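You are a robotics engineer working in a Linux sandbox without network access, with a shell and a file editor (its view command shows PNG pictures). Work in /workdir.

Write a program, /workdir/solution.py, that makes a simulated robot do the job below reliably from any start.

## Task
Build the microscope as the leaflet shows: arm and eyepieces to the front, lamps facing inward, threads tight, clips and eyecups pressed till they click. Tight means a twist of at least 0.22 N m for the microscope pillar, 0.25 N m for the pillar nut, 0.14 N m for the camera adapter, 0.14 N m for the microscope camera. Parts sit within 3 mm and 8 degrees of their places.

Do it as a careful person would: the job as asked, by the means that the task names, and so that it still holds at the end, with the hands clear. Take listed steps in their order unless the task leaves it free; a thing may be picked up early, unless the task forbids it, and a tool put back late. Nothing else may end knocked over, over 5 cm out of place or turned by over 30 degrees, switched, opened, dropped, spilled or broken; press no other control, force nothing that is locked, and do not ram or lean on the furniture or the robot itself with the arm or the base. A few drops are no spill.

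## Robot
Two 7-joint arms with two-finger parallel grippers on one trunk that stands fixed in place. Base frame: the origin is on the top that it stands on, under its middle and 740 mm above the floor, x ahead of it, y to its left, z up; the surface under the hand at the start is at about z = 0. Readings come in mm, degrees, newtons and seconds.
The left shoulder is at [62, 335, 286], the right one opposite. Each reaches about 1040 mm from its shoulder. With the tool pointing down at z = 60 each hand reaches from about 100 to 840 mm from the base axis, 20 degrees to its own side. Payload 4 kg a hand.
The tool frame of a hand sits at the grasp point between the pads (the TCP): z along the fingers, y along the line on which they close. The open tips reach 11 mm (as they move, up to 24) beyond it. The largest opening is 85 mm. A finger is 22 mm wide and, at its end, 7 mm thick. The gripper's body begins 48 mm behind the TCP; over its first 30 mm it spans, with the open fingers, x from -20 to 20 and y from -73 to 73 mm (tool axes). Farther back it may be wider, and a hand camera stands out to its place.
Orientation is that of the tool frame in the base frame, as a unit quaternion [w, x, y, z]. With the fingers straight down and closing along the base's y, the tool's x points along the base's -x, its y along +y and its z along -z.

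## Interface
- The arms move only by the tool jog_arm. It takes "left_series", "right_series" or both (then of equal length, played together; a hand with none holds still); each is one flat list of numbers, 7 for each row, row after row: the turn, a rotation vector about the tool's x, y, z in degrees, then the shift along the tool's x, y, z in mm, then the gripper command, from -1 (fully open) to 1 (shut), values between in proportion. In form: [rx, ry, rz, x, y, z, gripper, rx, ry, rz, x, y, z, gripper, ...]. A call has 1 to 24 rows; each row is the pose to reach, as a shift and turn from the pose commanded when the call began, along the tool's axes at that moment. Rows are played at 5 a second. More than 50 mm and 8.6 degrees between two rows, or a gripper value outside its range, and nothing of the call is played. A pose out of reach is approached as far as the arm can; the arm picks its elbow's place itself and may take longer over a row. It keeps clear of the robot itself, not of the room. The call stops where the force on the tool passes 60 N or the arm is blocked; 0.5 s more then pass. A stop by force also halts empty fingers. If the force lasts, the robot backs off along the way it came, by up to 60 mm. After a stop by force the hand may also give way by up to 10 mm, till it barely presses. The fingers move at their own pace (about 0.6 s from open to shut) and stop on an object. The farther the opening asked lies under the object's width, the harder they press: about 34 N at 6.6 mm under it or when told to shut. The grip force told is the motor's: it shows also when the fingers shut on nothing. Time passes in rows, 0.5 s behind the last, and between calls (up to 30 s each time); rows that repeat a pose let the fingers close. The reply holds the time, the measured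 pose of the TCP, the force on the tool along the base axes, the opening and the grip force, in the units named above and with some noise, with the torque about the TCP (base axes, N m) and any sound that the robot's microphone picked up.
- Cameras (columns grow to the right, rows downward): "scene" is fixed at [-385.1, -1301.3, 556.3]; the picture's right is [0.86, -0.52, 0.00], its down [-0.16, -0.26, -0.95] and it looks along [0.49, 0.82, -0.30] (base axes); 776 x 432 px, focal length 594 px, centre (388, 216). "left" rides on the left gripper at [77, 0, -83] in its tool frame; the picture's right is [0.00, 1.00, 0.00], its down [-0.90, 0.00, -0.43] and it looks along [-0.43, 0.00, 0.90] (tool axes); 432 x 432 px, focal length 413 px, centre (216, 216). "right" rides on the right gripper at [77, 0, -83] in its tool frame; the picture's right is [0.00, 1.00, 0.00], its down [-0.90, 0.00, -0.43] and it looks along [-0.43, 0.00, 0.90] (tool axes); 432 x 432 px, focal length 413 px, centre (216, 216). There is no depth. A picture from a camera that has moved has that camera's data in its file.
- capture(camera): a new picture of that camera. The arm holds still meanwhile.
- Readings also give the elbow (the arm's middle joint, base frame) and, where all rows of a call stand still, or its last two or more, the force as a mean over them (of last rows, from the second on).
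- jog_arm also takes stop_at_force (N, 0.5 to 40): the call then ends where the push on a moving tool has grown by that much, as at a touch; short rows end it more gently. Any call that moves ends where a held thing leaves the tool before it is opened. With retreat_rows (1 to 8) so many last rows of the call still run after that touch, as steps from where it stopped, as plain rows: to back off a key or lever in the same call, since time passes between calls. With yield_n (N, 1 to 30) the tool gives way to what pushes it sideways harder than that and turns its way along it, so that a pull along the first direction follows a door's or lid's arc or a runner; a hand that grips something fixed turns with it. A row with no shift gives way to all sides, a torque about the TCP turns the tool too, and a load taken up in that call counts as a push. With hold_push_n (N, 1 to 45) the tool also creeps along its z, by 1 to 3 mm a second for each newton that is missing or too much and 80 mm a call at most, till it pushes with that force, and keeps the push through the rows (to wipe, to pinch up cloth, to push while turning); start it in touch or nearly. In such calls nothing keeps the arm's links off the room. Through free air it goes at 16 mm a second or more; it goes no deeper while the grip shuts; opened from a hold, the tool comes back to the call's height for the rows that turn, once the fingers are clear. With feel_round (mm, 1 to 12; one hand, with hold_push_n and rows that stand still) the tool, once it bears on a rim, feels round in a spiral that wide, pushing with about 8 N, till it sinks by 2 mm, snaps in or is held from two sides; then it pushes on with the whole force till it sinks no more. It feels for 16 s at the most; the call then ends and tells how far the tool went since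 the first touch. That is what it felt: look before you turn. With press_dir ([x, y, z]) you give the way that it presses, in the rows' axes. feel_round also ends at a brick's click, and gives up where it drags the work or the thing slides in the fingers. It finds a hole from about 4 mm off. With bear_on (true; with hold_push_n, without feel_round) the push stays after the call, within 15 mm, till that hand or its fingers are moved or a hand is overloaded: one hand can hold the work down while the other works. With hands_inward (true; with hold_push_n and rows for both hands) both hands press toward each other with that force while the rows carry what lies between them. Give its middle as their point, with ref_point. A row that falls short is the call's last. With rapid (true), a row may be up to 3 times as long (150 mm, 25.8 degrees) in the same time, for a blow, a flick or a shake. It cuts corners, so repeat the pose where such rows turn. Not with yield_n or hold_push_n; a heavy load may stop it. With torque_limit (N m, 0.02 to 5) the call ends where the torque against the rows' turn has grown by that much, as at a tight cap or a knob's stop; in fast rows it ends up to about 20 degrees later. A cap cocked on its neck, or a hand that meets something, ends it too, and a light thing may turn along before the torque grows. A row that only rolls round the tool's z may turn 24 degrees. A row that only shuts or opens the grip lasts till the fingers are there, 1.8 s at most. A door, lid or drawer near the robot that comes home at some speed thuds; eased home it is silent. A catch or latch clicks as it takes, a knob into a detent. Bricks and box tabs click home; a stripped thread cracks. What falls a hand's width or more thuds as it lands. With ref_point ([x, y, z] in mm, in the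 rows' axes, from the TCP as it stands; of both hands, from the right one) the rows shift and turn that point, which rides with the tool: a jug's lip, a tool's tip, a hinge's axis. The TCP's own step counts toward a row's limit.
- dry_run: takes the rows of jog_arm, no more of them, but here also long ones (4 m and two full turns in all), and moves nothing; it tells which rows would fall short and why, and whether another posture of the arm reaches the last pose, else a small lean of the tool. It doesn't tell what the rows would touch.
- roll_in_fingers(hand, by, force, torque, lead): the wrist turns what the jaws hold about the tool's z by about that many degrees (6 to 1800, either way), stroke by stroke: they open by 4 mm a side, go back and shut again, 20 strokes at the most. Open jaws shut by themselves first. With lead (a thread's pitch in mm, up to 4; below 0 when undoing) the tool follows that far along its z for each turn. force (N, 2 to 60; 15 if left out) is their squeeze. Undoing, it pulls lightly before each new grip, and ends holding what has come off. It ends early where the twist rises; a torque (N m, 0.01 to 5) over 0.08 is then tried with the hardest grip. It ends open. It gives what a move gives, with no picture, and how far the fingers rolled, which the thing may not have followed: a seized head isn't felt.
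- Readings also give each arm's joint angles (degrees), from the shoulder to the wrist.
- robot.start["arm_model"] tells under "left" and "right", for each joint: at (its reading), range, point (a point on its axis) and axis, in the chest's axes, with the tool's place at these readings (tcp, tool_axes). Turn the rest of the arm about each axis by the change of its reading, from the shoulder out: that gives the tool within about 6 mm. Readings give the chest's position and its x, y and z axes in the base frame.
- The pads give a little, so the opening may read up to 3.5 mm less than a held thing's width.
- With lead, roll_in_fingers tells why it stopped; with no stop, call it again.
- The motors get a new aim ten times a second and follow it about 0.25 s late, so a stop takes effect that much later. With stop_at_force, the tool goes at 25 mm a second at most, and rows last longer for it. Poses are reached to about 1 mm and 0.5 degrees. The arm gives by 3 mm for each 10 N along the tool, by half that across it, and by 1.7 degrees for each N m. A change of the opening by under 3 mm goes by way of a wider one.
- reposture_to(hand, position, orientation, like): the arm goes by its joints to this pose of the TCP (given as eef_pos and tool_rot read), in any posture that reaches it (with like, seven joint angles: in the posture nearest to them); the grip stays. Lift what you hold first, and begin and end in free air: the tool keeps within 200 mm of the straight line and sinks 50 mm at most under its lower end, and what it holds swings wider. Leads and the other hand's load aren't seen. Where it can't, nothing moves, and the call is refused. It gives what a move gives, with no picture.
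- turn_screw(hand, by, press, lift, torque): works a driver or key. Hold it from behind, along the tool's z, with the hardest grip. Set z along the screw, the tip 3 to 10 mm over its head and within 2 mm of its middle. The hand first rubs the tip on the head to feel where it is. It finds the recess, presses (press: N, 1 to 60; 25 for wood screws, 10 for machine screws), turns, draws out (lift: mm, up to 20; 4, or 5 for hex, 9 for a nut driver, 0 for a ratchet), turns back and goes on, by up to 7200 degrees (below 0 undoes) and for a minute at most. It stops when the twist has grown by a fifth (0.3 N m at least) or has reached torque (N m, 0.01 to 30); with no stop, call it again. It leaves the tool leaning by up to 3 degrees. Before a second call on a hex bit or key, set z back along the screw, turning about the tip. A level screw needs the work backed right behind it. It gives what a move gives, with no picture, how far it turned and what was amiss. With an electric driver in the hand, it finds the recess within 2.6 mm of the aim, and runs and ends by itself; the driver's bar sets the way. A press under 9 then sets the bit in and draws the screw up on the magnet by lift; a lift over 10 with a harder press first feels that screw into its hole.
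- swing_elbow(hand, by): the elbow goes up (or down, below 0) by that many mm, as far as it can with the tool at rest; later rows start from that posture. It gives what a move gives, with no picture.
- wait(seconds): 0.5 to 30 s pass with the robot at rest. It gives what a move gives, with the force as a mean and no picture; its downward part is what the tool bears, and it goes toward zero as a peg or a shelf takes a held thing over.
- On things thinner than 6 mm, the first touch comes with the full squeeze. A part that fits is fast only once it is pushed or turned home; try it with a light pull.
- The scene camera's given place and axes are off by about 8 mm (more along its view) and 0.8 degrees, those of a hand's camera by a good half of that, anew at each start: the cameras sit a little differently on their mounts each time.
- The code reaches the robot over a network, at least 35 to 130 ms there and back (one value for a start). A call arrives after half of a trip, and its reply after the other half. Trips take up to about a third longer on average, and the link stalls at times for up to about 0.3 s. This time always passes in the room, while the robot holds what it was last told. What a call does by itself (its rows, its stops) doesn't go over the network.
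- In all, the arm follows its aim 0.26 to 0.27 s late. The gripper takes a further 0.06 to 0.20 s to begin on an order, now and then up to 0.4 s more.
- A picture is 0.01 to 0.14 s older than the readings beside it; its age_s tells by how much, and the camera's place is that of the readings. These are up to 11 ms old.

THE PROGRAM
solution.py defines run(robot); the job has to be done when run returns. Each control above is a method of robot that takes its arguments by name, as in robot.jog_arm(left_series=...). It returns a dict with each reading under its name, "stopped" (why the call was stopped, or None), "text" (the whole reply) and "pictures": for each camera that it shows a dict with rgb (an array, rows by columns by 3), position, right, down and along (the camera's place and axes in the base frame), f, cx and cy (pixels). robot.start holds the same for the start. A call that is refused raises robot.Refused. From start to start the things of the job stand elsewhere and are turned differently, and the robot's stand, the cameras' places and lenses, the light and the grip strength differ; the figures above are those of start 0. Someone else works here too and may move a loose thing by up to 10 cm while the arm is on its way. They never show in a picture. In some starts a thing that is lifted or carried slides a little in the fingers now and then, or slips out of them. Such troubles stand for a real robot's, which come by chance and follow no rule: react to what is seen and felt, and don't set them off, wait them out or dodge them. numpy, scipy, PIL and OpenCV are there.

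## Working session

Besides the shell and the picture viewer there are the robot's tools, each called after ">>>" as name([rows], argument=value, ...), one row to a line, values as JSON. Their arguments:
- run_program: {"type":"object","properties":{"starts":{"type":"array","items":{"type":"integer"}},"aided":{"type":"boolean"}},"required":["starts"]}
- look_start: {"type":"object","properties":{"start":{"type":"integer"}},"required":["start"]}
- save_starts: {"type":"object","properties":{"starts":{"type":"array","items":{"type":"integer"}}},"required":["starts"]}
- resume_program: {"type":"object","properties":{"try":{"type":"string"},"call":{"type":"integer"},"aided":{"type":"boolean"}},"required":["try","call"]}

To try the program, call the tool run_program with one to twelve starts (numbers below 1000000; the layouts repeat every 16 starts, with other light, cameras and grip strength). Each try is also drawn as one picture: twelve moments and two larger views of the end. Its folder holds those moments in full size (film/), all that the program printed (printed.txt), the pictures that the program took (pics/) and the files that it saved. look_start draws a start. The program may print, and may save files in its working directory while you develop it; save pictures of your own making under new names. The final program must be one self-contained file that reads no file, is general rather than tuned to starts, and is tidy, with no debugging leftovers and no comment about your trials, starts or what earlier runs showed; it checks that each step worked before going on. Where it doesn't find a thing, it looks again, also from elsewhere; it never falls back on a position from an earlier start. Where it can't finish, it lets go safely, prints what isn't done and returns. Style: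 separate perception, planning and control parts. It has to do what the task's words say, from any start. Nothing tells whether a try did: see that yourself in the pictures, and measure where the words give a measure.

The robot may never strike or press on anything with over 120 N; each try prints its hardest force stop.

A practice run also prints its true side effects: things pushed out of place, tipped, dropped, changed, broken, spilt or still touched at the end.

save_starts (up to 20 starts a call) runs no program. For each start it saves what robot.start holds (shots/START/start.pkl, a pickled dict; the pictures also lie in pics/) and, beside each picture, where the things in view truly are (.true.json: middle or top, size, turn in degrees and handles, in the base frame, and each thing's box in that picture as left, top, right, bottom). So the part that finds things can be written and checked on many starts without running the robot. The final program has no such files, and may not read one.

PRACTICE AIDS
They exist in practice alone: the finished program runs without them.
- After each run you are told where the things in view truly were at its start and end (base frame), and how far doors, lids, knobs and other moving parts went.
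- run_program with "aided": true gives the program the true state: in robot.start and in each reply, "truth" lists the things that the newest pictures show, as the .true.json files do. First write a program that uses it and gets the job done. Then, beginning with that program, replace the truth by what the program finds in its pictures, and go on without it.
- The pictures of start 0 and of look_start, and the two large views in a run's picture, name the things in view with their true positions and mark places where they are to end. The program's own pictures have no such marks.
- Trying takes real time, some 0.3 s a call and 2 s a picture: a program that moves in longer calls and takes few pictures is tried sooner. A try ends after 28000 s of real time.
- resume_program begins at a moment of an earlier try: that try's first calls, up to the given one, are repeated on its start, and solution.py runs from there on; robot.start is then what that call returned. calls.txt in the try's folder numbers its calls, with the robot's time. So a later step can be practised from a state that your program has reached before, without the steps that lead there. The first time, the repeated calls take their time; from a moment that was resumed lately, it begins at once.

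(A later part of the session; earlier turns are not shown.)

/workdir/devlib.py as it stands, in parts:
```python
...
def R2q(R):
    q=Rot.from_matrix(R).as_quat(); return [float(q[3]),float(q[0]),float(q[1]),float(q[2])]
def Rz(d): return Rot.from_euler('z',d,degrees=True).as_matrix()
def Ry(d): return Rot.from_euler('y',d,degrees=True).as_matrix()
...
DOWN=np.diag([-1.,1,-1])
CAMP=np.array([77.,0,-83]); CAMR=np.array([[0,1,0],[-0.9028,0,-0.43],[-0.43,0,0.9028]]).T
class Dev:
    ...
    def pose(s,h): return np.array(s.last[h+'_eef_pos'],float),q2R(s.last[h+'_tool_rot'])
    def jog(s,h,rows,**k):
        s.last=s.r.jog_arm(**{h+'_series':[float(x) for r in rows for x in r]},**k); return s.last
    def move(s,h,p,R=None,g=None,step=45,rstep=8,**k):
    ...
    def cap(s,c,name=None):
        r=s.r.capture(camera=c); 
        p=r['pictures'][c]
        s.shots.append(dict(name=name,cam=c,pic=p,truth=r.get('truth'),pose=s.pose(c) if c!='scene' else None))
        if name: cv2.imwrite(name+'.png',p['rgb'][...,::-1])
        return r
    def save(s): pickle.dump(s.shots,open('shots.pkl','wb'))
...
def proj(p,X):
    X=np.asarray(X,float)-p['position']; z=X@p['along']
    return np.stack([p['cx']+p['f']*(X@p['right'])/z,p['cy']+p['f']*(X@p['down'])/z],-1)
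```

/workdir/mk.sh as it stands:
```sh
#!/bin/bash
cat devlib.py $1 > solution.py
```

View /workdir/runs/004_start1/film.png

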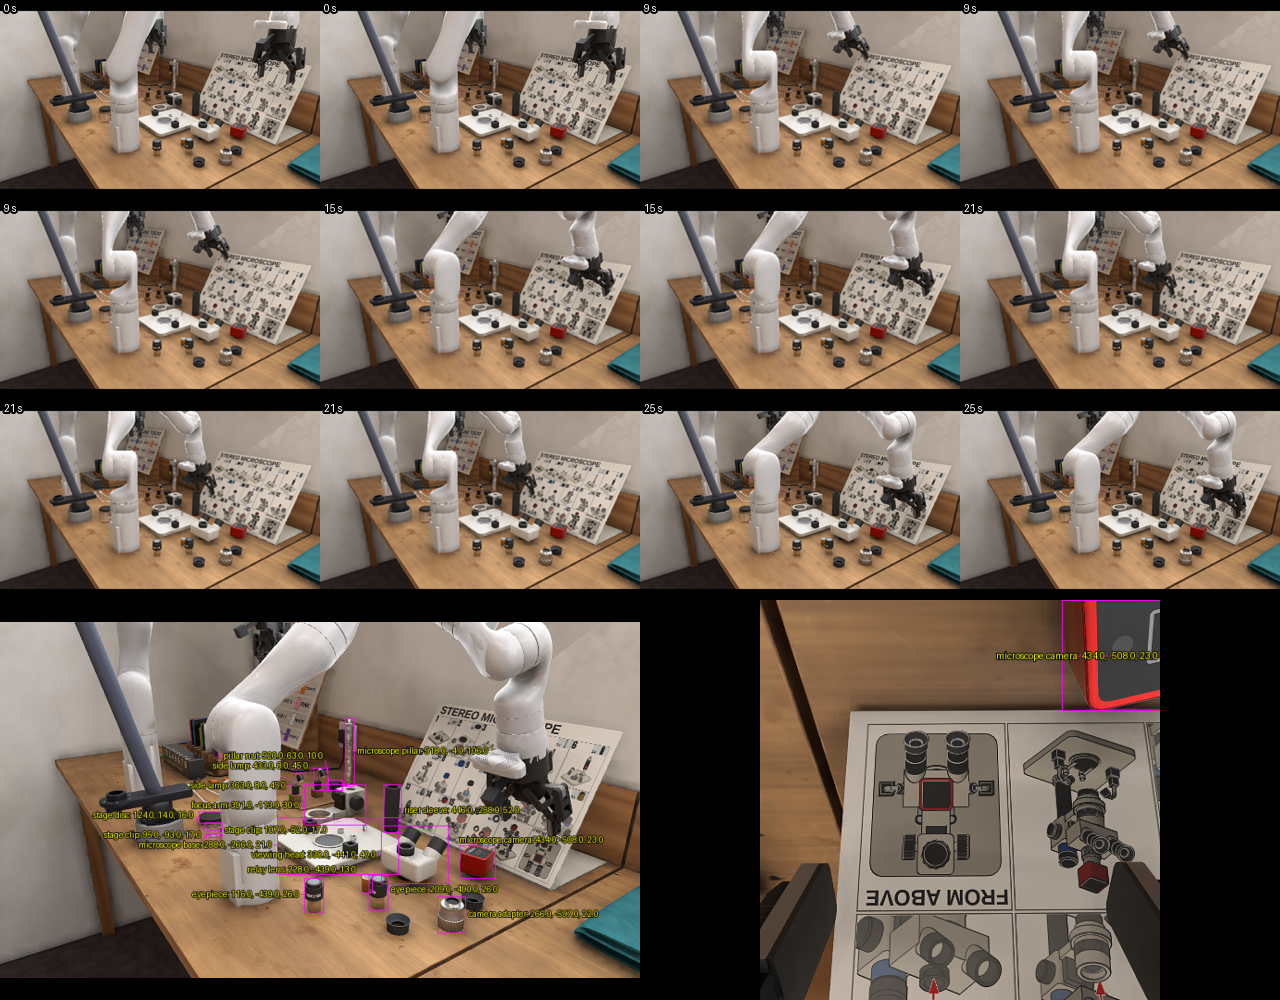

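```bash
cd /workdir; cat > e2.py <<'E'
import time
def tilt(az,t): return Rz(az)@Ry(t)@DOWN
def run(robot):
    d=Dev(robot); h='right'
    t=time.time()
    r=robot.dry_run(right_series=[0,0,0,0,0,200,-1, 0,0,0,-500,0,200,-1, 0,0,90,0,0,200,-1, 0,0,170,200,0,200,-1]); print(r.keys(), r['text'],time.time()-t)
    r=robot.dry_run(right_series=[0,0,-90,0,0,200,-1]); print({k:v for k,v in r.items()})
    r=robot.dry_run(right_series=[0,0,0,250,0,300,-1]); print({k:v for k,v in r.items()})
    r=robot.dry_run(right_series=[0,0,0,0,440,0,-1]); print({k:v for k,v in r.items()})
    t=time.time()
    d.last=r=robot.reposture_to(hand=h,position=[400,-300,400],orientation=R2q(tilt(180,0))); print(r['text'],time.time()-t)
    print(r['right_tool_rot'], r['pictures'].keys())
    t=time.time()
    r=d.move(h,[400,-300,380],tilt(170,10)); print(r['text'],time.time()-t,r['pictures'].keys())
    t=time.time()
    d.cap(h,'a'); print(time.time()-t)
    t=time.time()
    r=robot.wait(seconds=5);print(r['text'],time.time()-t)
    try:
        r=robot.reposture_to(hand=h,position=[1400,-300,400],orientation=R2q(tilt(180,0)))
    except robot.Refused as e: print('ref',e)
    d.save()
E
./mk.sh e2.py
```

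```text
(no output)
```

>>> run_program(starts=[2])

```text
start 2: the program ran to its end; ended at 16 s after 9 calls; force stops 0; side effects: none; picture: runs/005_start2/film.png
truly, at the start (base frame, mm): microscope base middle [341.0, -9.0, 21.0], turned -89.0 degrees; stage disc middle [265.0, 267.0, 16.0], turned -95.0 degrees; side lamp middle [435.0, 263.0, 45.0], turned -92.0 degrees; side lamp middle [505.0, 261.0, 45.0], turned -92.0 degrees; riser sleeve middle [484.0, -243.0, 52.0], turned 107.0 degrees; focus arm middle [397.0, 151.0, 30.0], turned -90.0 degrees; pillar collar middle [340.0, 253.0, 10.0], turned -94.0 degrees; zoom body middle [148.0, 75.0, 50.0], turned -118.0 degrees; viewing head middle [342.0, -187.0, 40.0], turned 97.0 degrees; eyepiece middle [145.0, -172.0, 26.0], turned -83.0 degrees; eyepiece middle [245.0, -193.0, 26.0], turned -76.0 degrees; stage clip middle [261.0, 199.0, 17.0], turned -95.0 degrees; stage clip middle [257.0, 157.0, 17.0], turned -95.0 degrees; microscope pillar middle [631.0, 204.0, 106.0], turned -118.0 degrees; camera adapter middle [326.0, -341.0, 22.0], turned -179.0 degrees; microscope camera middle [411.0, -361.0, 23.0], turned -109.0 degrees
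truly, at the end (base frame, mm): microscope base middle [341.0, -9.0, 21.0], turned -89.0 degrees; stage disc middle [265.0, 267.0, 16.0], turned -95.0 degrees; side lamp middle [435.0, 263.0, 45.0], turned -92.0 degrees; side lamp middle [505.0, 261.0, 45.0], turned -92.0 degrees; riser sleeve middle [484.0, -243.0, 52.0], turned 107.0 degrees; focus arm middle [397.0, 151.0, 30.0], turned -90.0 degrees; pillar collar middle [340.0, 253.0, 10.0], turned -94.0 degrees; zoom body middle [148.0, 75.0, 50.0], turned -118.0 degrees; viewing head middle [342.0, -187.0, 40.0], turned 97.0 degrees; relay lens middle [42.0, -217.0, 13.0], turned 168.0 degrees; eyepiece middle [145.0, -172.0, 26.0], turned -83.0 degrees; eyepiece middle [245.0, -193.0, 26.0], turned -76.0 degrees; stage clip middle [261.0, 199.0, 17.0], turned -95.0 degrees; stage clip middle [257.0, 157.0, 17.0], turned -95.0 degrees; microscope pillar middle [631.0, 204.0, 106.0], turned -118.0 degrees; camera adapter middle [326.0, -341.0, 22.0], turned -179.0 degrees
3.0 mm and 0.0 degrees; no clear posture reaches the last pose from here; it does with the tool turned by [15.0, 0.0, 0.0] degrees about the base axes)', 'pictures': {}}
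time: 8.8
left_eef_pos: [453.1, 78.8, 317.6]
left_tool_rot: [0.0, -0.001, 1.0, 0.0]
left_ft_force: [0.8, -1.2, -0.9]
left_torque: [0.0, -0.03, -0.02]
left_width: 85.3
left_finger_force: 0.0
left_joint angles: [21.1, 22.9, -17.5, 76.8, 6.8, 81.3, 141.6]
left_elbow: [214.0, 275.8, 673.1]
right_eef_pos: [400.2, -300.3, 399.9]
right_tool_rot: [0.001, 1.0, -0.001, -0.001]
right_ft_force: [-0.5, 0.0, 0.6]
right_torque: [0.01, 0.04, 0.01]
right_width: 85.1
right_finger_force: 0.0
right_joint angles: [15.3, 3.5, 11.4, 85.8, -0.6, 90.8, -4.0]
right_elbow: [87.1, -326.1, 705.9]
chest position: [0.1, 0.2, 285.9]
chest axes: [[1.0, 0.0, 0.0], [0.0, 1.0, 0.0], [0.0, 0.0, 1.0]] 3.282111167907715
[0.001, 1.0, -0.001, -0.001] dict_keys([])
time: 9.8
left_eef_pos: [453.1, 78.8, 317.6]
left_tool_rot: [0.0, 0.0, 1.0, 0.0]
left_ft_force: [0.2, -0.2, -0.9]
left_torque: [0.0, -0.02, -0.01]
left_width: 85.3
left_finger_force: 0.1
left_joint angles: [21.1, 22.9, -17.5, 76.8, 6.8, 81.3, 141.6]
left_elbow: [214.0, 275.8, 673.1]
right_eef_pos: [400.9, -298.6, 379.5]
right_tool_rot: [0.005, 0.992, -0.085, 0.088]
right_ft_force: [-0.4, -0.5, 0.1]
right_torque: [-0.04, -0.01, 0.03]
right_width: 85.1
right_finger_force: 0.1
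right_joint angles: [17.2, -3.5, 9.0, 97.5, 3.5, 76.3, -18.5]
right_elbow: [40.5, -341.7, 707.6]
right joints allow a turn about the tool's z of: [150.0, -190.0]
chest position: [0.1, 0.2, 285.9]
chest axes: [[1.0, 0.0, 0.0], [0.0, 1.0, 0.0], [0.0, 0.0, 1.0]] 0.6783206462860107 dict_keys([])
0.49014878273010254
time: 15.6
left_eef_pos: [453.0, 78.8, 317.6]
left_tool_rot: [0.0, 0.0, 1.0, 0.0]
left_ft_force: [0.5, -0.1, 0.4]
left_mean force: [0.05, 0.01, 0.04]
left_torque: [0.01, 0.0, -0.01]
left_width: 85.3
left_finger_force: 0.1
left_joint angles: [21.1, 22.9, -17.5, 76.8, 6.8, 81.3, 141.6]
left_elbow: [214.0, 275.8, 673.1]
right_eef_pos: [400.8, -298.8, 379.6]
right_tool_rot: [0.006, 0.992, -0.084, 0.089]
right_ft_force: [0.5, 0.7, 0.2]
right_mean force: [-0.15, 0.0, 0.01]
right_torque: [-0.01, -0.03, 0.01]
right_width: 85.1
right_finger_force: 0.0
right_joint angles: [17.2, -3.6, 8.9, 97.5, 3.5, 76.3, -18.5]
right_elbow: [40.5, -343.5, 703.6]
chest position: [0.1, 0.2, 285.9]
chest axes: [[1.0, 0.0, 0.0], [0.0, 1.0, 0.0], [0.0, 0.0, 1.0]] 1.9505269527435303
ref it found no way there; nothing moved
```

```bash
cd /workdir; head -c 3000 runs/005_start2/printed.txt | head -8; cat runs/005_start2/calls.txt
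```

```text
dict_keys(['stopped', 'text', 'right hand would fall short', 'pictures']) right hand would fall short: row 2, 3, 4 (row 2: joint 7 at its end (1 is at the shoulder); short by 129.0 mm and 0.0 degrees; no clear posture reaches the last pose from here; it does with the tool turned by [15.0, 3.0, 0.0] degrees about the base axes) 0.3792898654937744
{'stopped': None, 'text': 'right hand would fall short: row 1 (row 1: joint 6, 7 at its end (1 is at the shoulder); short by 36.0 mm and 16.0 degrees; another posture of the arm reaches the last pose)', 'right hand would fall short': 'row 1 (row 1: joint 6, 7 at its end (1 is at the shoulder); short by 36.0 mm and 16.0 degrees; another posture of the arm reaches the last pose)', 'pictures': {}}
{'stopped': None, 'text': 'right hand would fall short: row 1 (row 1: joint 4 at its end (1 is at the shoulder); short by 140.0 mm and 0.0 degrees; no clear posture reaches the last pose from here; it does with the tool turned by [0.0, 30.0, 0.0] degrees about the base axes)', 'right hand would fall short': 'row 1 (row 1: joint 4 at its end (1 is at the shoulder); short by 140.0 mm and 0.0 degrees; no clear posture reaches the last pose from here; it does with the tool turned by [0.0, 30.0, 0.0] degrees about the base axes)', 'pictures': {}}
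{'stopped': None, 'text': 'right hand would fall short: row 1 (row 1: joint 1 at its end (1 is at the shoulder); short by 103.0 mm and 0.0 degrees; no clear posture reaches the last pose from here; it does with the tool turned by [15.0, 0.0, 0.0] degrees about the base axes)', 'right hand would fall short': 'row 1 (row 1: joint 1 at its end (1 is at the shoulder); short by 103.0 mm and 0.0 degrees; no clear posture reaches the last pose from here; it does with the tool turned by [15.0, 0.0, 0.0] degrees about the base axes)', 'pictures': {}}
time: 8.8
left_eef_pos: [453.1, 78.8, 317.6]
left_tool_rot: [0.0, -0.001, 1.0, 0.0]
left_ft_force: [0.8, -1.2, -0.9]
1 0.1 s dry_run
2 0.2 s dry_run
3 0.4 s dry_run
4 0.5 s dry_run
5 8.8 s reposture_to
6 9.8 s jog_arm
7 9.9 s capture
8 15.6 s wait
```

```bash
cd /workdir; python3 -c "
import pickle
for s in range(16):
    st=pickle.load(open(f'shots/{s}/start.pkl','rb'))
    print(s,st['left_joint angles'],st['right_joint angles'])
import numpy as np
from scipy.spatial.transform import Rotation as Rot
np.set_printoptions(precision=3,suppress=True)
for s in [0,1,2]:
  st=pickle.load(open(f'shots/{s}/start.pkl','rb'))
  for h in ['left','right']:
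    m=st['arm_model'][h]; P=np.array(m['point']);A=np.array(m['axis']);q=np.array(m['at'])
    T=np.eye(4);out=[]
    for i in range(7):
        out.append((T[:3,:3]@P[i]+T[:3,3],T[:3,:3]@A[i]))
        R=Rot.from_rotvec(A[i]/np.linalg.norm(A[i])*np.radians(-q[i])).as_matrix();E=np.eye(4);E[:3,:3]=R;E[:3,3]=P[i]-R@P[i];T=T@E
    print(s,h,[(p.round(1).tolist(),a.round(2).tolist()) for p,a in out],T[:3,:3]@m['tcp']+T[:3,3],(T[:3,:3]@np.array(m['tool_axes']).T).round(3).tolist())
"
```

```text
0 [24.8, 37.3, -15.0, 49.3, 9.0, 94.3, 143.9] [-67.7, 23.5, -13.9, 82.3, 5.7, 74.9, -126.7]
1 [38.3, 27.3, -18.1, 79.6, 8.5, 74.4, 123.1] [-31.3, 23.5, 12.3, 86.1, -5.1, 71.0, -135.7]
2 [21.1, 22.9, -17.5, 76.8, 6.8, 81.3, 141.6] [108.5, -36.3, 73.9, 97.4, 34.8, 93.3, 144.1]
3 [31.9, 41.6, -8.2, 45.5, 5.5, 93.2, 142.2] [-53.0, 25.5, 29.4, 82.5, -12.7, 75.2, -96.7]
4 [35.7, 49.2, -15.7, 30.6, 12.0, 101.1, 136.3] [-15.5, 7.5, 23.3, 93.5, -3.0, 79.7, -140.8]
5 [47.4, 37.1, 4.0, 45.6, -2.4, 97.4, 135.5] [-56.0, 5.5, 17.7, 96.2, -1.7, 78.5, -106.0]
6 [-23.4, 29.2, -55.5, 87.8, 24.5, 76.0, 145.3] [-4.5, 18.6, -42.0, 82.3, 12.4, 83.9, 142.7]
7 [32.3, 42.1, -8.2, 40.5, 5.6, 97.7, 142.3] [-55.4, 24.9, 25.8, 81.9, -10.9, 75.7, -98.3]
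8 [32.2, 42.2, -8.5, 48.1, 5.7, 90.0, 141.4] [-17.7, 25.1, 27.6, 76.0, -11.4, 81.7, -135.3]
9 [34.0, 24.6, -20.3, 82.3, 8.6, 74.6, 125.1] [20.8, 13.1, 53.4, 92.2, -10.6, 80.1, -146.4]
10 [51.1, 37.5, 10.1, 58.0, -6.2, 84.9, 137.5] [-55.5, 5.4, 18.2, 95.6, -1.7, 79.3, -106.1]
11 [-2.1, 16.1, -33.8, 89.6, 9.1, 77.1, 147.3] [-13.1, 17.1, -46.7, 91.0, 12.7, 77.3, 144.9]
12 [13.8, 24.5, -27.7, 81.4, 11.4, 76.8, 138.0] [-42.9, 35.1, -83.8, 88.1, 34.9, 88.0, 139.1]
13 [48.3, 27.6, -3.5, 80.4, 1.7, 72.1, 128.1] [-69.8, 5.0, 21.5, 93.3, -1.9, 82.0, -88.6]
14 [40.3, 46.9, 3.8, 36.1, -2.8, 97.1, 142.0] [-22.2, 25.6, 20.5, 85.2, -9.2, 70.8, -136.1]
15 [13.6, 21.7, -24.4, 81.6, 9.0, 78.6, 141.7] [121.1, -31.2, 74.3, 100.2, 29.9, 89.2, 130.2]
0 left [([60.0, 330.0, -128.3], [0.0, 0.0, -1.0]), ([60.0, 335.4, -0.0], [0.0, 1.0, 0.0]), ([60.0, 341.8, 210.4], [-0.0, 0.0, 1.0]), ([60.0, 335.4, 420.7], [0.0, 1.0, 0.0]), ([60.0, 329.0, 629.2], [0.0, -0.0, 1.0]), ([60.0, 328.8, 735.1], [0.0, 1.0, -0.0]), ([60.1, 328.7, 902.5], [-0.0, 0.0, 1.0])] [  60.07   328.763 1044.643] [[-1.0, 0.0, -0.0], [-0.0, -1.0, 0.0], [-0.0, 0.0, 1.0]]
0 right [([60.0, -330.0, -128.3], [0.0, 0.0, 1.0]), ([59.9, -335.4, 0.0], [-0.0, 1.0, 0.0]), ([60.0, -341.7, 210.4], [0.0, -0.0, -1.0]), ([60.0, -335.4, 420.8], [0.0, 1.0, 0.0]), ([59.9, -329.0, 629.2], [0.0, 0.0, -1.0]), ([60.0, -328.8, 735.2], [0.0, 1.0, 0.0]), ([60.0, -328.6, 902.6], [0.0, -0.0, -1.0])] [  60.019 -328.671 1044.675] [[-1.0, -0.0, -0.0], [0.0, -1.0, 0.0], [-0.0, 0.0, 1.0]]
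1 left [([60.0, 330.0, -128.3], [0.0, 0.0, -1.0]), ([60.0, 335.3, 0.0], [0.0, 1.0, 0.0]), ([60.0, 341.7, 210.4], [-0.0, 0.0, 1.0]), ([60.0, 335.4, 420.8], [0.0, 1.0, 0.0]), ([59.9, 329.0, 629.2], [0.0, -0.0, 1.0]), ([60.0, 328.9, 735.2], [0.0, 1.0, -0.0]), ([60.0, 328.6, 902.6], [-0.0, 0.0, 1.0])] [  59.998  328.631 1044.66 ] [[-1.0, -0.0, -0.0], [0.0, -1.0, 0.0], [-0.0, 0.0, 1.0]]
1 right [([60.0, -330.0, -128.3], [0.0, 0.0, 1.0]), ([60.0, -335.4, 0.0], [0.0, 1.0, 0.0]), ([60.0, -341.7, 210.4], [0.0, 0.0, -1.0]), ([60.0, -335.4, 420.8], [-0.0, 1.0, 0.0]), ([59.9, -329.0, 629.2], [0.0, 0.0, -1.0]), ([59.9, -328.8, 735.1], [0.0, 1.0, 0.0]), ([59.9, -328.7, 902.6], [0.0, 0.0, -1.0])] [  59.873 -328.685 1044.576] [[-1.0, -0.0, -0.0], [0.0, -1.0, -0.0], [-0.0, -0.0, 1.0]]
2 left [([60.0, 330.0, -128.3], [0.0, 0.0, -1.0]), ([60.0, 335.3, -0.0], [-0.0, 1.0, 0.0]), ([60.0, 341.7, 210.4], [0.0, 0.0, 1.0]), ([59.9, 335.4, 420.8], [0.0, 1.0, -0.0]), ([59.9, 329.0, 629.3], [0.0, -0.0, 1.0]), ([59.9, 328.8, 735.2], [0.0, 1.0, -0.0]), ([60.0, 328.7, 902.7], [0.0, 0.0, 1.0])] [  59.968  328.727 1044.71 ] [[-1.0, -0.0, 0.0], [0.0, -1.0, 0.0], [0.0, 0.0, 1.0]]
2 right [([60.0, -330.0, -128.3], [0.0, 0.0, 1.0]), ([60.0, -335.4, 0.0], [-0.0, 1.0, 0.0]), ([60.0, -341.8, 210.4], [0.0, -0.0, -1.0]), ([60.0, -335.4, 420.8], [-0.0, 1.0, -0.0]), ([60.1, -329.0, 629.2], [-0.0, -0.0, -1.0]), ([60.0, -328.8, 735.1], [-0.0, 1.0, -0.0]), ([60.1, -328.7, 902.6], [-0.0, -0.0, -1.0])] [  60.126 -328.672 1044.613] [[-1.0, 0.0, 0.0], [-0.0, -1.0, 0.0], [0.0, 0.0, 1.0]]
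```

```bash
cd /workdir; cat >> devlib.py <<'E'

class Kin:
    def __init__(s,start,h):
        m=start['arm_model'][h]; P=np.array(m['point'])+np.array(start['chest position']);A=np.array(m['axis']);q=np.array(m['at'])
        T=np.eye(4);s.P=[];s.A=[]
        for i in range(7):
            s.P.append(T[:3,:3]@P[i]+T[:3,3]); s.A.append(np.round(T[:3,:3]@A[i]))
            R=Rot.from_rotvec(A[i]/np.linalg.norm(A[i])*np.radians(-q[i])).as_matrix();E=np.eye(4);E[:3,:3]=R;E[:3,3]=P[i]-R@P[i];T=T@E
        s.tcp=T[:3,:3]@(np.array(m['tcp'])+start['chest position'])+T[:3,3]; s.R0=np.round(T[:3,:3]@np.array(m['tool_axes']).T)
        s.sign=np.array([a.sum() for a in s.A]); s.sh=np.array([s.P[0][0],s.P[0][1],s.P[1][2]])
        s.l1=s.P[3][2]-s.P[1][2]; s.l2=s.P[5][2]-s.P[3][2]; s.l3=s.tcp[2]-s.P[5][2]; s.rng=np.array(m['range'])
    def fk(s,q):
        R=np.eye(3);t=np.zeros(3)
        for i in range(7):
            r=Rot.from_rotvec(s.A[i]*np.radians(q[i])).as_matrix(); t=t+R@(s.P[i]-r@s.P[i]); R=R@r
        return R@s.tcp+t,R@s.R0
    def ik(s,p,R):
        w=np.array(p)-R[:,2]*s.l3-s.sh; d=np.linalg.norm(w); c=(d*d-s.l1**2-s.l2**2)/(2*s.l1*s.l2)
        if abs(c)>1: return None
        q4=np.arccos(c); az=np.degrees(np.arctan2(w[1],w[0])); q2=np.arctan2(np.hypot(w[0],w[1]),w[2])-np.arctan2(s.l2*np.sin(q4),s.l1+s.l2*c)
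        M=(Rz(az)@Ry(np.degrees(q2+q4))).T@R@s.R0.T
        a,b,c=Rot.from_matrix(M).as_euler('ZYZ',degrees=True)
        q=np.array([az,np.degrees(q2),0,np.degrees(q4),a,b,c])*s.sign
        return q
    def margin(s,q): return -99 if q is None else min((q-s.rng[:,0]).min(),(s.rng[:,1]-q).min())
def tilt(az,t): return Rz(az)@Ry(t)@DOWN
def camR(eye,target,downdir):
    z=np.array(target,float)-eye; z/=np.linalg.norm(z)
    y=np.array(downdir,float); y-=z*(y@z); y/=np.linalg.norm(y); x=np.cross(y,z)
    R=np.c_[x,y,z]@CAMR.T
    return np.array(eye,float)-R@CAMP,R
class Dev2(Dev):
    def __init__(s,robot):
        super().__init__(robot); s.k={h:Kin(robot.start,h) for h in ('left','right')}
    def q(s,h): return np.array(s.last[h+'_joint angles'])
    def repo(s,h,p,R):
        q=s.k[h].ik(p,R)
        s.last=s.r.reposture_to(hand=h,position=[float(x) for x in p],orientation=R2q(R),like=[float(x) for x in q]); return s.last
    def path(s,h,poses,**k):
        while poses:
            p0,R0=s.pose(h)
            r=s.jog(h,[[*Rot.from_matrix(R0.T@R).as_rotvec(degrees=True),*(R0.T@(p-p0)),s.grip[h]] for p,R in poses[:18]],**k); poses=poses[18:]
            if r['stopped']: print('stopped',r['stopped']); break
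        return r
    def go(s,h,p,R):
        k=s.k[h]; p0,R0=s.pose(h); q0=k.ik(p0,R0); q1=k.ik(p,R)
        if k.margin(q1)<2: print('unreachable',h,p,q1); return None
        if q0 is None or np.abs(q0-s.q(h))[[4,5,6]].max()>100: print('repo',q0,s.q(h)); return s.repo(h,p,R)
        e0=p0-k.fk(q0)[0]; e1=p-k.fk(q1)[0]
        for n in range(1,200):
            poses=[]; pp,RR=p0,R0; ok=True
            for i in range(1,n+1):
                a,B=k.fk(q0+(q1-q0)*i/n); a=a+e0+(e1-e0)*i/n
                if np.linalg.norm(a-pp)>46 or Rot.from_matrix(RR.T@B).magnitude()>np.radians(8): ok=False;break
                poses.append((a,B)); pp,RR=a,B
            if ok: break
        r=s.path(h,poses)
        return r
E
cat > e2.py <<'E'
import time
np.set_printoptions(precision=1,suppress=True)
def run(robot):
    d=Dev2(robot)
    def rep(h,p,R):
        pp,RR=d.pose(h); print(h,'t',d.last['time'],'err',pp-p,Rot.from_matrix(RR@R.T).as_rotvec(degrees=True),'q',d.q(h),'ik',d.k[h].ik(p,R),'fk err',d.k[h].fk(d.q(h))[0]-pp)
    for h,sg in (('left',1),('right',-1)):
        p=np.array([300,sg*450,400.]);R=tilt(180,0)
        d.repo(h,p,R); rep(h,p,R)
    for h,sg in (('left',1),('right',-1)):
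        c=np.array([400,sg*270,0.])
        for i,(dx,dy,z,az) in enumerate([(0,0,480,180),(100,0,460,180),(0,150,460,90),(0,-150,460,270),(-80,80,480,135),(60,-60,440,300),(0,0,440,60),(150,50,520,200)]):
            p,R=camR(c+[dx,dy,z],c,Rz(az)[:,0])
            d.go(h,p,R); rep(h,p,R); d.cap(h,f'cal_{h}{i}')
        p=np.array([250,sg*600,400.]);R=tilt(180+sg*50,0); d.go(h,p,R); rep(h,p,R)
    d.save()
E
./mk.sh e2.py
```

```text
(no output)
```

>>> run_program(starts=[2])

```text
start 2: the program ran to its end; ended at 93 s after 43 calls; force stops 0; side effects: none; picture: runs/006_start2/film.png
truly, at the start (base frame, mm): microscope base middle [341.0, -9.0, 21.0], turned -89.0 degrees; stage disc middle [265.0, 267.0, 16.0], turned -95.0 degrees; side lamp middle [435.0, 263.0, 45.0], turned -92.0 degrees; side lamp middle [505.0, 261.0, 45.0], turned -92.0 degrees; riser sleeve middle [484.0, -243.0, 52.0], turned 107.0 degrees; focus arm middle [397.0, 151.0, 30.0], turned -90.0 degrees; pillar collar middle [340.0, 253.0, 10.0], turned -94.0 degrees; zoom body middle [148.0, 75.0, 50.0], turned -118.0 degrees; viewing head middle [342.0, -187.0, 40.0], turned 97.0 degrees; eyepiece middle [145.0, -172.0, 26.0], turned -83.0 degrees; eyepiece middle [245.0, -193.0, 26.0], turned -76.0 degrees; stage clip middle [261.0, 199.0, 17.0], turned -95.0 degrees; stage clip middle [257.0, 157.0, 17.0], turned -95.0 degrees; microscope pillar middle [631.0, 204.0, 106.0], turned -118.0 degrees; camera adapter middle [326.0, -341.0, 22.0], turned -179.0 degrees; microscope camera middle [411.0, -361.0, 23.0], turned -109.0 degrees
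truly, at the end (base frame, mm): microscope base middle [341.0, -9.0, 21.0], turned -89.0 degrees; stage disc middle [265.0, 267.0, 16.0], turned -95.0 degrees; side lamp middle [435.0, 263.0, 45.0], turned -92.0 degrees; side lamp middle [505.0, 261.0, 45.0], turned -92.0 degrees; riser sleeve middle [484.0, -243.0, 52.0], turned 107.0 degrees; focus arm middle [397.0, 151.0, 30.0], turned -90.0 degrees; pillar collar middle [340.0, 253.0, 10.0], turned -94.0 degrees; zoom body middle [148.0, 75.0, 50.0], turned -118.0 degrees; viewing head middle [342.0, -187.0, 40.0], turned 97.0 degrees; relay lens middle [42.0, -217.0, 13.0], turned 168.0 degrees; eyepiece middle [145.0, -172.0, 26.0], turned -83.0 degrees; eyepiece middle [245.0, -193.0, 26.0], turned -76.0 degrees; stage clip middle [261.0, 199.0, 17.0], turned -95.0 degrees; stage clip middle [257.0, 157.0, 17.0], turned -95.0 degrees; microscope pillar middle [631.0, 204.0, 106.0], turned -118.0 degrees; pillar nut middle [174.0, 237.0, 10.0], turned -15.0 degrees
8  112.1 -138.5] fk err [-0.  -0.3  0.3]
left t 35.6 err [-0.3  0.7 -1.1] [ 0.3  0.2 -0.2] q [-16.  -17.2  27.2 120.5 -31.7  75.4  95.8] ik [-54.2 -14.1   0.  119.9 -38.5  83.3 107. ] fk err [-0.2  0.3 -0. ]
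unreachable left [461.9 195.5 327.7] [  29.6   39.3    0.    56.9   17.   116.  -145.6]
left t 35.6 err [-148.   161.    38.3] [  -1.1   -5.3 -165.2] q [-16.  -17.2  27.2 120.5 -31.7  75.4  95.8] ik [  29.6   39.3    0.    56.9   17.   116.  -145.6] fk err [-0.2  0.3 -0. ]
left t 38.6 err [ 2.5 -0.2 -0.5] [0. 0. 0.] q [  1.2  17.9  17.5  86.5 -22.7  95.2 138. ] ik [-11.3  17.5   0.   86.5 -18.9  93.3 133.1] fk err [0.5 0.6 0.5]
left t 43.9 err [0.1 0.4 0.3] [-0.1 -0.   0. ] q [ 35.4  11.4  37.3  74.3  -3.8  88.6 -19.3] ik [  7.3  10.6   0.   73.3   4.3  88.6 -27.1] fk err [-0.1 -0.3 -0.2]
left t 46.8 err [ 1.9  1.6 -1.6] [ 0.  -0.1 -0.1] q [-1.   1.8 56.9 88.7 -1.6 90.2  8. ] ik [-54.9   2.1   0.   87.3  -0.   90.6   4.9] fk err [0.1 0.1 0. ]
right t 48.5 err [3.  2.7 0.3] [-0.1  0.2 -0.5] q [-15.7 -18.8 -22.3 113.1  -4.3  59.2  -6.2] ik [ 19.1 -17.9  -0.  114.3   9.4  59.7 -22.1] fk err [0.2 0.5 0.1]
right t 49.7 err [ 0.2 -2.4 -0.3] [ 0.1 -0.2  0.2] q [-16.1   1.8 -26.9  96.5   3.3  68.8 -11.3] ik [ 10.8   1.   -0.   97.    2.6  69.1 -11.5] fk err [-0.3  0.4 -0.2]
right t 53.6 err [-1.9 -0.8  3.5] [ 0.5 -0.2 -0.2] q [  44.    34.   -12.9   67.7   32.   114.8 -143.3] ik [  51.1   33.8   -0.    68.1   27.8  112.1 -138.5] fk err [ 0.3 -0.4  0.2]
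right t 61.6 err [ 0.1  0.5 -1.3] [ 0.3 -0.   0.1] q [-83.2  50.7 -88.2  85.9   7.   89.2  87.4] ik [-41.6  22.1  -0.   87.3 -31.6 101.  134.1] fk err [-0.  -0.5 -0.1]
right t 68.7 err [ 0.9  0.6 -2.8] [0.1 0.2 0.2] q [  18.4    3.7  -50.8  106.2   37.4   90.1 -120.7] ik [  67.5    1.    -0.   107.2   35.3   89.1 -118.6] fk err [ 0.3 -0.2  0. ]
right t 76.0 err [-1.7  0.3  1. ] [ 0.1  0.2 -0.3] q [ -49.3   65.  -101.9   68.7   31.2  110.1   79.8] ik [-18.2  32.   -0.   70.  -22.2 106.7 136.4] fk err [0.5 0.4 0.1]
right t 84.2 err [ 1.2 -0.5  0.8] [ 0.2  0.3 -0.2] q [  12.4   24.4  -20.2   77.8   19.7  102.  -152.4] ik [  25.8   22.7   -0.    78.9   14.2   99.7 -146. ] fk err [ 0.1  0.3 -0.2]
right t 89.5 err [-0.1  0.1 -0.3] [-0.1  0.3 -0.1] q [-27.6  18.5 -56.3  71.1  15.7  89.8  -5.1] ik [10.3 11.1 -0.  72.7 -1.9 87.8  9.6] fk err [ 0.3 -0.4 -0. ]
right t 92.7 err [-1.8  1.1 -4.1] [ 0.4 -0.3  0.1] q [-79.2   2.9 -25.   87.5   0.8  89.9   4.4] ik [-54.9   2.2  -0.   87.3   0.   90.6   4.9] fk err [0.4 0.1 0.3]
```

```bash
cd /workdir; head -5 runs/006_start2/printed.txt; python3 -c "
import cv2,numpy as np
a=[np.hstack([cv2.imread(f'runs/006_start2/cal_{h}{i}.png') for i in r]) for h in ['left','right'] for r in ([0,1,2,3],[4,5,6,7])]
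cv2.imwrite('tmp/a.png',np.vstack([a[0],a[2],a[3]]))
"
```

```text
left t 6.7 err [-0.1 -0.2 -0.1] [-0.2  0.   0. ] q [-24.   -6.3   2.6  95.3   0.2  91.1  26.6] ik [-26.5  -6.3   0.   95.3   0.   91.   26.5] fk err [-0.2  0.7  0.3]
right t 13.4 err [-0.4 -0.4 -0.2] [-0.1  0.1  0.2] q [-24.9  -6.3   1.6  95.4   0.3  91.   26.8] ik [-26.6  -6.3  -0.   95.3   0.   91.   26.6] fk err [-0.   0.5 -0.2]
left t 15.1 err [-0.6 -0.2 -0.4] [0.4 0.2 0.3] q [-15.6 -19.4 -21.8 113.5  -4.2  59.4  -5.6] ik [ 19.2 -17.9   0.  114.3   9.4  59.7 -22.2] fk err [0.3 0.6 0.7]
left t 16.3 err [ 1.8 -3.5  2.3] [-0.4 -0.1 -0.5] q [-16.    2.2 -27.7  95.6   3.4  69.4 -12. ] ik [ 10.9   1.    0.   97.    2.6  69.1 -11.5] fk err [-0.2  0.3  0.2]
left t 20.4 err [-1.   4.3 -2.8] [ 0.2 -0.4  0.3] q [-62.4  25.2 -29.9  86.8 -23.7  95.3 125. ] ik [-41.6  22.    0.   87.4 -31.6 100.9 134.1] fk err [0.2 1.2 0.2]
```

View /workdir/tmp/a.png

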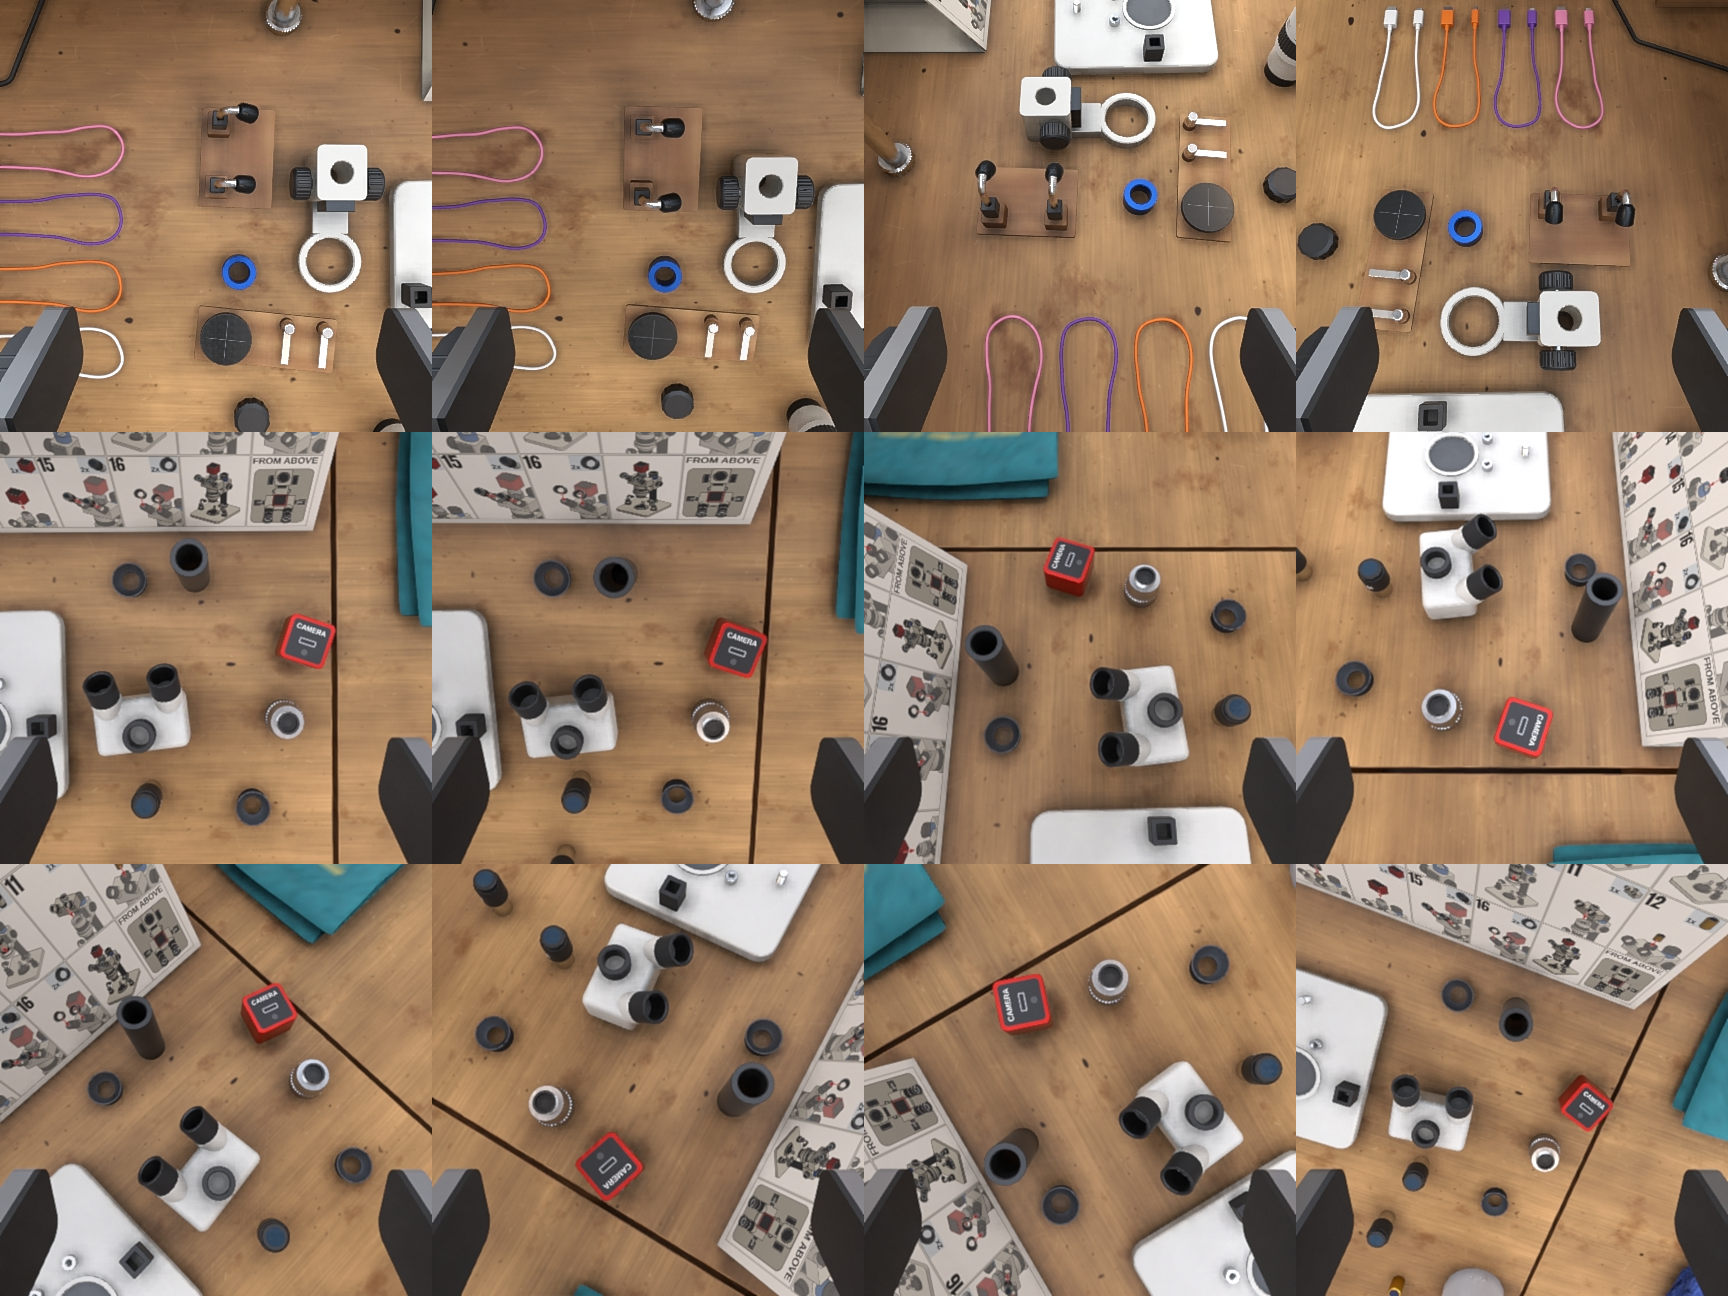

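```bash
cd /workdir; cat > cal.py <<'E'
from devlib import *
from scipy.optimize import least_squares
import itertools,time
def fix(p,x):
    R=np.c_[p['right'],p['down'],p['along']]; u,_,v=np.linalg.svd(R); R=u@v
    R2=R@Rot.from_rotvec(np.radians(x[3:6])).as_matrix()
    q=dict(p); q['position']=p['position']+R@x[:3]; q['right'],q['down'],q['along']=R2.T
    if len(x)>6: q['f']=p['f']*(1+x[6]/100); q['k']=x[7]
    return q
def back(p,uv,z=0):
    a=(uv-[p['cx']-.5,p['cy']-.5])/p['f']; a=a*(1+p.get('k',0)*(a**2).sum(1,keepdims=True))
    d=p['along']+a[:,:1]*p['right']+a[:,1:]*p['down']; return (p['position']+d*((z-p['position'][2])/d[:,2:]))[:,:2]
def fwd(p,X):
    return proj(p,X)-.5
def ortho(p,x0,y0,nx,ny,res):
    X,Y=np.meshgrid(x0+res*np.arange(nx),y0+res*np.arange(ny)); uv=fwd(p,np.dstack([X,Y,0*X])).astype(np.float32)
    rgb=p['rgb'].astype(np.float32); g=np.log(rgb.sum(2)+10)
    b=cv2.GaussianBlur(rgb,(0,0),3); wood=((b[...,0]>1.2*b[...,2])&(b[...,0]<1.7*b[...,1])&(b[...,0]>b[...,1]*1.08)).astype(np.uint8)
    w=cv2.remap(g,uv[...,0],uv[...,1],cv2.INTER_CUBIC); m=cv2.remap(wood,uv[...,0],uv[...,1],cv2.INTER_NEAREST)
    return cv2.GaussianBlur(w,(0,0),1.0)-cv2.GaussianBlur(w,(0,0),4),cv2.erode(m,np.ones((31,31),np.uint8))
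def calib(pics,extra=False,verbose=True,res=1.0):
    x=np.zeros(6)
    for it,win in enumerate((16,4,3)):
        P=[fix(p,x) for p in pics]
        C=np.vstack([back(p,np.array([[0,0],[431,0],[0,431],[431,431.]])) for p in P]); lo=np.maximum(C.min(0),[-50,-1200]);hi=np.minimum(C.max(0),[800,900]); nx,ny=((hi-lo)/res).astype(int)
        O=[ortho(p,*lo,nx,ny,res) for p in P]; M=[]; r=10
        for i,j in itertools.combinations(range(len(P)),2):
            m=O[i][1]&O[j][1]; e=r+win+1; m[:e]=0;m[-e:]=0;m[:,:e]=0;m[:,-e:]=0
            if m.sum()<500: continue
            pts=cv2.goodFeaturesToTrack(O[i][0],60,0.003,12,mask=m,blockSize=7)
            if pts is None: continue
            A=[];B=[]
            for u,v in pts[:,0].astype(int):
                s=cv2.matchTemplate(O[j][0][v-r-win:v+r+win+1,u-r-win:u+r+win+1],O[i][0][v-r:v+r+1,u-r:u+r+1],cv2.TM_CCOEFF_NORMED)
                _,best,_,(a,b)=cv2.minMaxLoc(s)
                if best<0.75 or not(0<a<2*win and 0<b<2*win): continue
                n=s[b-1:b+2,a-1:a+2]; gr=np.array([n[1,2]-n[1,0],n[2,1]-n[0,1]])/2; xy=(n[2,2]+n[0,0]-n[0,2]-n[2,0])/4
                H=np.array([[n[1,2]+n[1,0]-2*n[1,1],xy],[xy,n[2,1]+n[0,1]-2*n[1,1]]])
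                if np.linalg.eigvalsh(-H)[0]<0.02: continue
                A.append([u,v]);B.append(np.array([u+a-win,v+b-win])-np.linalg.solve(H,gr))
            if A:
                w=lambda U:np.c_[lo+res*np.array(U),np.zeros(len(U))]
                M.append((i,j,fwd(P[i],w(A)),fwd(P[j],w(B))))
        def f(x):
            Q=[fix(p,x) for p in pics]
            return np.concatenate([(back(Q[i],a)-back(Q[j],b)).ravel() for i,j,a,b in M])
        s=least_squares(f,x,loss='cauchy',f_scale=1.0 if it==0 else .3); x=s.x
        if verbose: print(it,len(s.fun)//2,x.round(2),np.median(abs(s.fun)).round(3))
    if verbose:
        Q=[fix(p,x) for p in pics]
        print([(i,j,len(a),np.median(back(Q[i],a)-back(Q[j],b),0).round(2).tolist()) for i,j,a,b in M][:12])
    if extra:
        s=least_squares(f,np.r_[x,0,0],loss='cauchy',f_scale=.3); print('extra',s.x.round(3),np.median(abs(s.fun)))
    return x
if __name__=='__main__':
    import sys
    np.set_printoptions(suppress=True)
    S=pickle.load(open(sys.argv[1]+'/shots.pkl','rb'))
    for h in ('left','right'):
        t=time.time(); calib([s['pic'] for s in S if s['cam']==h and s['name'].startswith('cal')],True); print(time.time()-t)
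E
python3 cal.py runs/006_start2
```

```text
0 1166 [-3.18 -2.71 11.42  0.16 -0.41  0.11] 0.311
1 1262 [-3.06 -3.07 12.51  0.12 -0.42 -0.  ] 0.297
2 1252 [-3.02 -3.1  12.56  0.12 -0.43 -0.03] 0.294
[(0, 1, 43, [0.35, -0.02]), (0, 2, 45, [-0.15, -0.12]), (0, 3, 42, [-0.05, -0.65]), (0, 4, 49, [-0.18, -0.02]), (0, 5, 48, [-0.25, -0.02]), (0, 6, 50, [0.1, -0.18]), (0, 7, 41, [0.91, 0.06]), (1, 2, 44, [-0.63, -0.06]), (1, 3, 47, [-0.33, -0.46]), (1, 4, 47, [-0.5, 0.01]), (1, 5, 47, [-0.53, -0.04]), (1, 6, 51, [-0.33, -0.2])]
extra [-2.286 -2.192  7.619  0.229 -0.513 -0.189  1.875  0.016] 0.2867130222229832
11.625937700271606
0 986 [-0.41 -1.    8.32  0.14 -0.02  0.03] 0.205
1 1002 [-0.41 -0.99  8.38  0.14 -0.03 -0.  ] 0.201
2 1012 [-0.4  -0.98  8.34  0.14 -0.03 -0.01] 0.2
[(0, 1, 37, [0.01, 0.21]), (0, 2, 37, [0.27, 0.47]), (0, 3, 40, [-0.05, 0.13]), (0, 4, 39, [-0.14, 0.15]), (0, 5, 40, [0.02, 0.1]), (0, 6, 39, [-0.37, -0.02]), (0, 7, 38, [0.09, 0.28]), (1, 2, 28, [0.26, 0.21]), (1, 3, 33, [-0.07, -0.09]), (1, 4, 35, [-0.15, -0.07]), (1, 5, 35, [0.03, -0.14]), (1, 6, 36, [-0.38, -0.24])]
extra [-0.409 -0.993  7.767  0.143 -0.026 -0.025  0.349 -0.002] 0.20025233251411123
10.784565925598145
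```

```bash
cd /workdir; cat >> devlib.py <<'E'
class Dev3(Dev2):
    def rest(s,t=0.5):
        s.last=s.r.wait(seconds=t); return s.last
    def shot(s,h,name):
        for i in range(4):
            p=s.pose(h)[0]; s.rest()
            if np.linalg.norm(p-s.pose(h)[0])<0.3: break
        return s.cap(h,name)
E
cat > e2.py <<'E'
import time
np.set_printoptions(precision=1,suppress=True)
def run(robot):
    d=Dev3(robot)
    def rep(h,p,R):
        pp,RR=d.pose(h); print(h,'t',d.last['time'],'err',pp-p,Rot.from_matrix(RR@R.T).as_rotvec(degrees=True),'q',d.q(h))
    for h,sg in (('left',1),('right',-1)):
        p=np.array([300,sg*450,400.]);R=tilt(180,0)
        d.repo(h,p,R)
    for h,sg,c in (('left',1,[480,360,0.]),('right',-1,[330,-290,0.])):
        c=np.array(c)
        for i,(dx,dy,z,az) in enumerate([(0,0,480,180),(100,0,300,180),(0,120,320,130),(0,-120,320,230),(-80,-120,400,260),(0,0,330,100),(150,0,400,200)]):
            p,R=camR(c+[dx,dy,z],c,Rz(az)[:,0])
            d.go(h,p,R)
            if i==2:
                rep(h,p,R)
                for k in range(5): d.rest(); rep(h,p,R)
            d.shot(h,f'cal_{h}{i}')
        p=np.array([250,sg*600,400.]);R=tilt(180+sg*50,0)
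        if h=='left': d.go(h,p,R)
    h='right'; R=tilt(180,0); p=np.array([400,-270,60.])
    d.go(h,p+[0,0,250],R); d.go(h,p+[-10,0,100],tilt(90,0));p=np.array([400,-280,50.]);R=tilt(90,0)
    d.go(h,p+[0,0,250],R); d.go(h,[350,-430,300],R); p=np.array([350,-470,50.]); R=tilt(180,0); d.go(h,p+[0,0,200],R)
    for g in (-1,-0.5,0,0.5,0.75,1):
        d.move(h,p-[0,0,15],R,g=g); d.jog(h,[[0,0,0,0,0,0,g]]*4); z0=d.pose(h)[0][2]
        r=d.jog(h,[[0,0,0,0,0,1.5*(i+1),g] for i in range(22)],stop_at_force=3)
        r2=d.rest(1)
        print(g,r['right_width'],z0,r['right_eef_pos'],r['right_ft_force'],r['stopped'],r2['right_eef_pos'],r2['right_mean force'])
    print(r['text'])
    d.move(h,p+[0,0,100],R,g=-1)
    for k in range(8):
        p0,R0=d.pose(h); d.jog(h,[[0,0,0,0.3,0,0,-1]]); a=d.pose(h)[0]; d.rest(); print(a-p0,d.pose(h)[0]-p0)
    p=np.array([420,-60,330.]); R=tilt(180,0); d.go(h,p,R)
    for i,(az,g) in enumerate([(180,-1),(90,-1),(90,1),(90,0)]):
        d.grip[h]=g; d.go(h,p,tilt(az,0)); d.jog(h,[[0,0,0,0,0,0,g]]*4)
        if i==0: d.repo('left',*camR(np.array([420,300,380.]),[420,-60,400],[0,0,-1]))
        d.shot('left',f'grip{i}'); d.shots[-1]['other']=d.pose(h); d.cap(h,f'own{i}')
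    d.save()
E
./mk.sh e2.py
```

```text
(no output)
```

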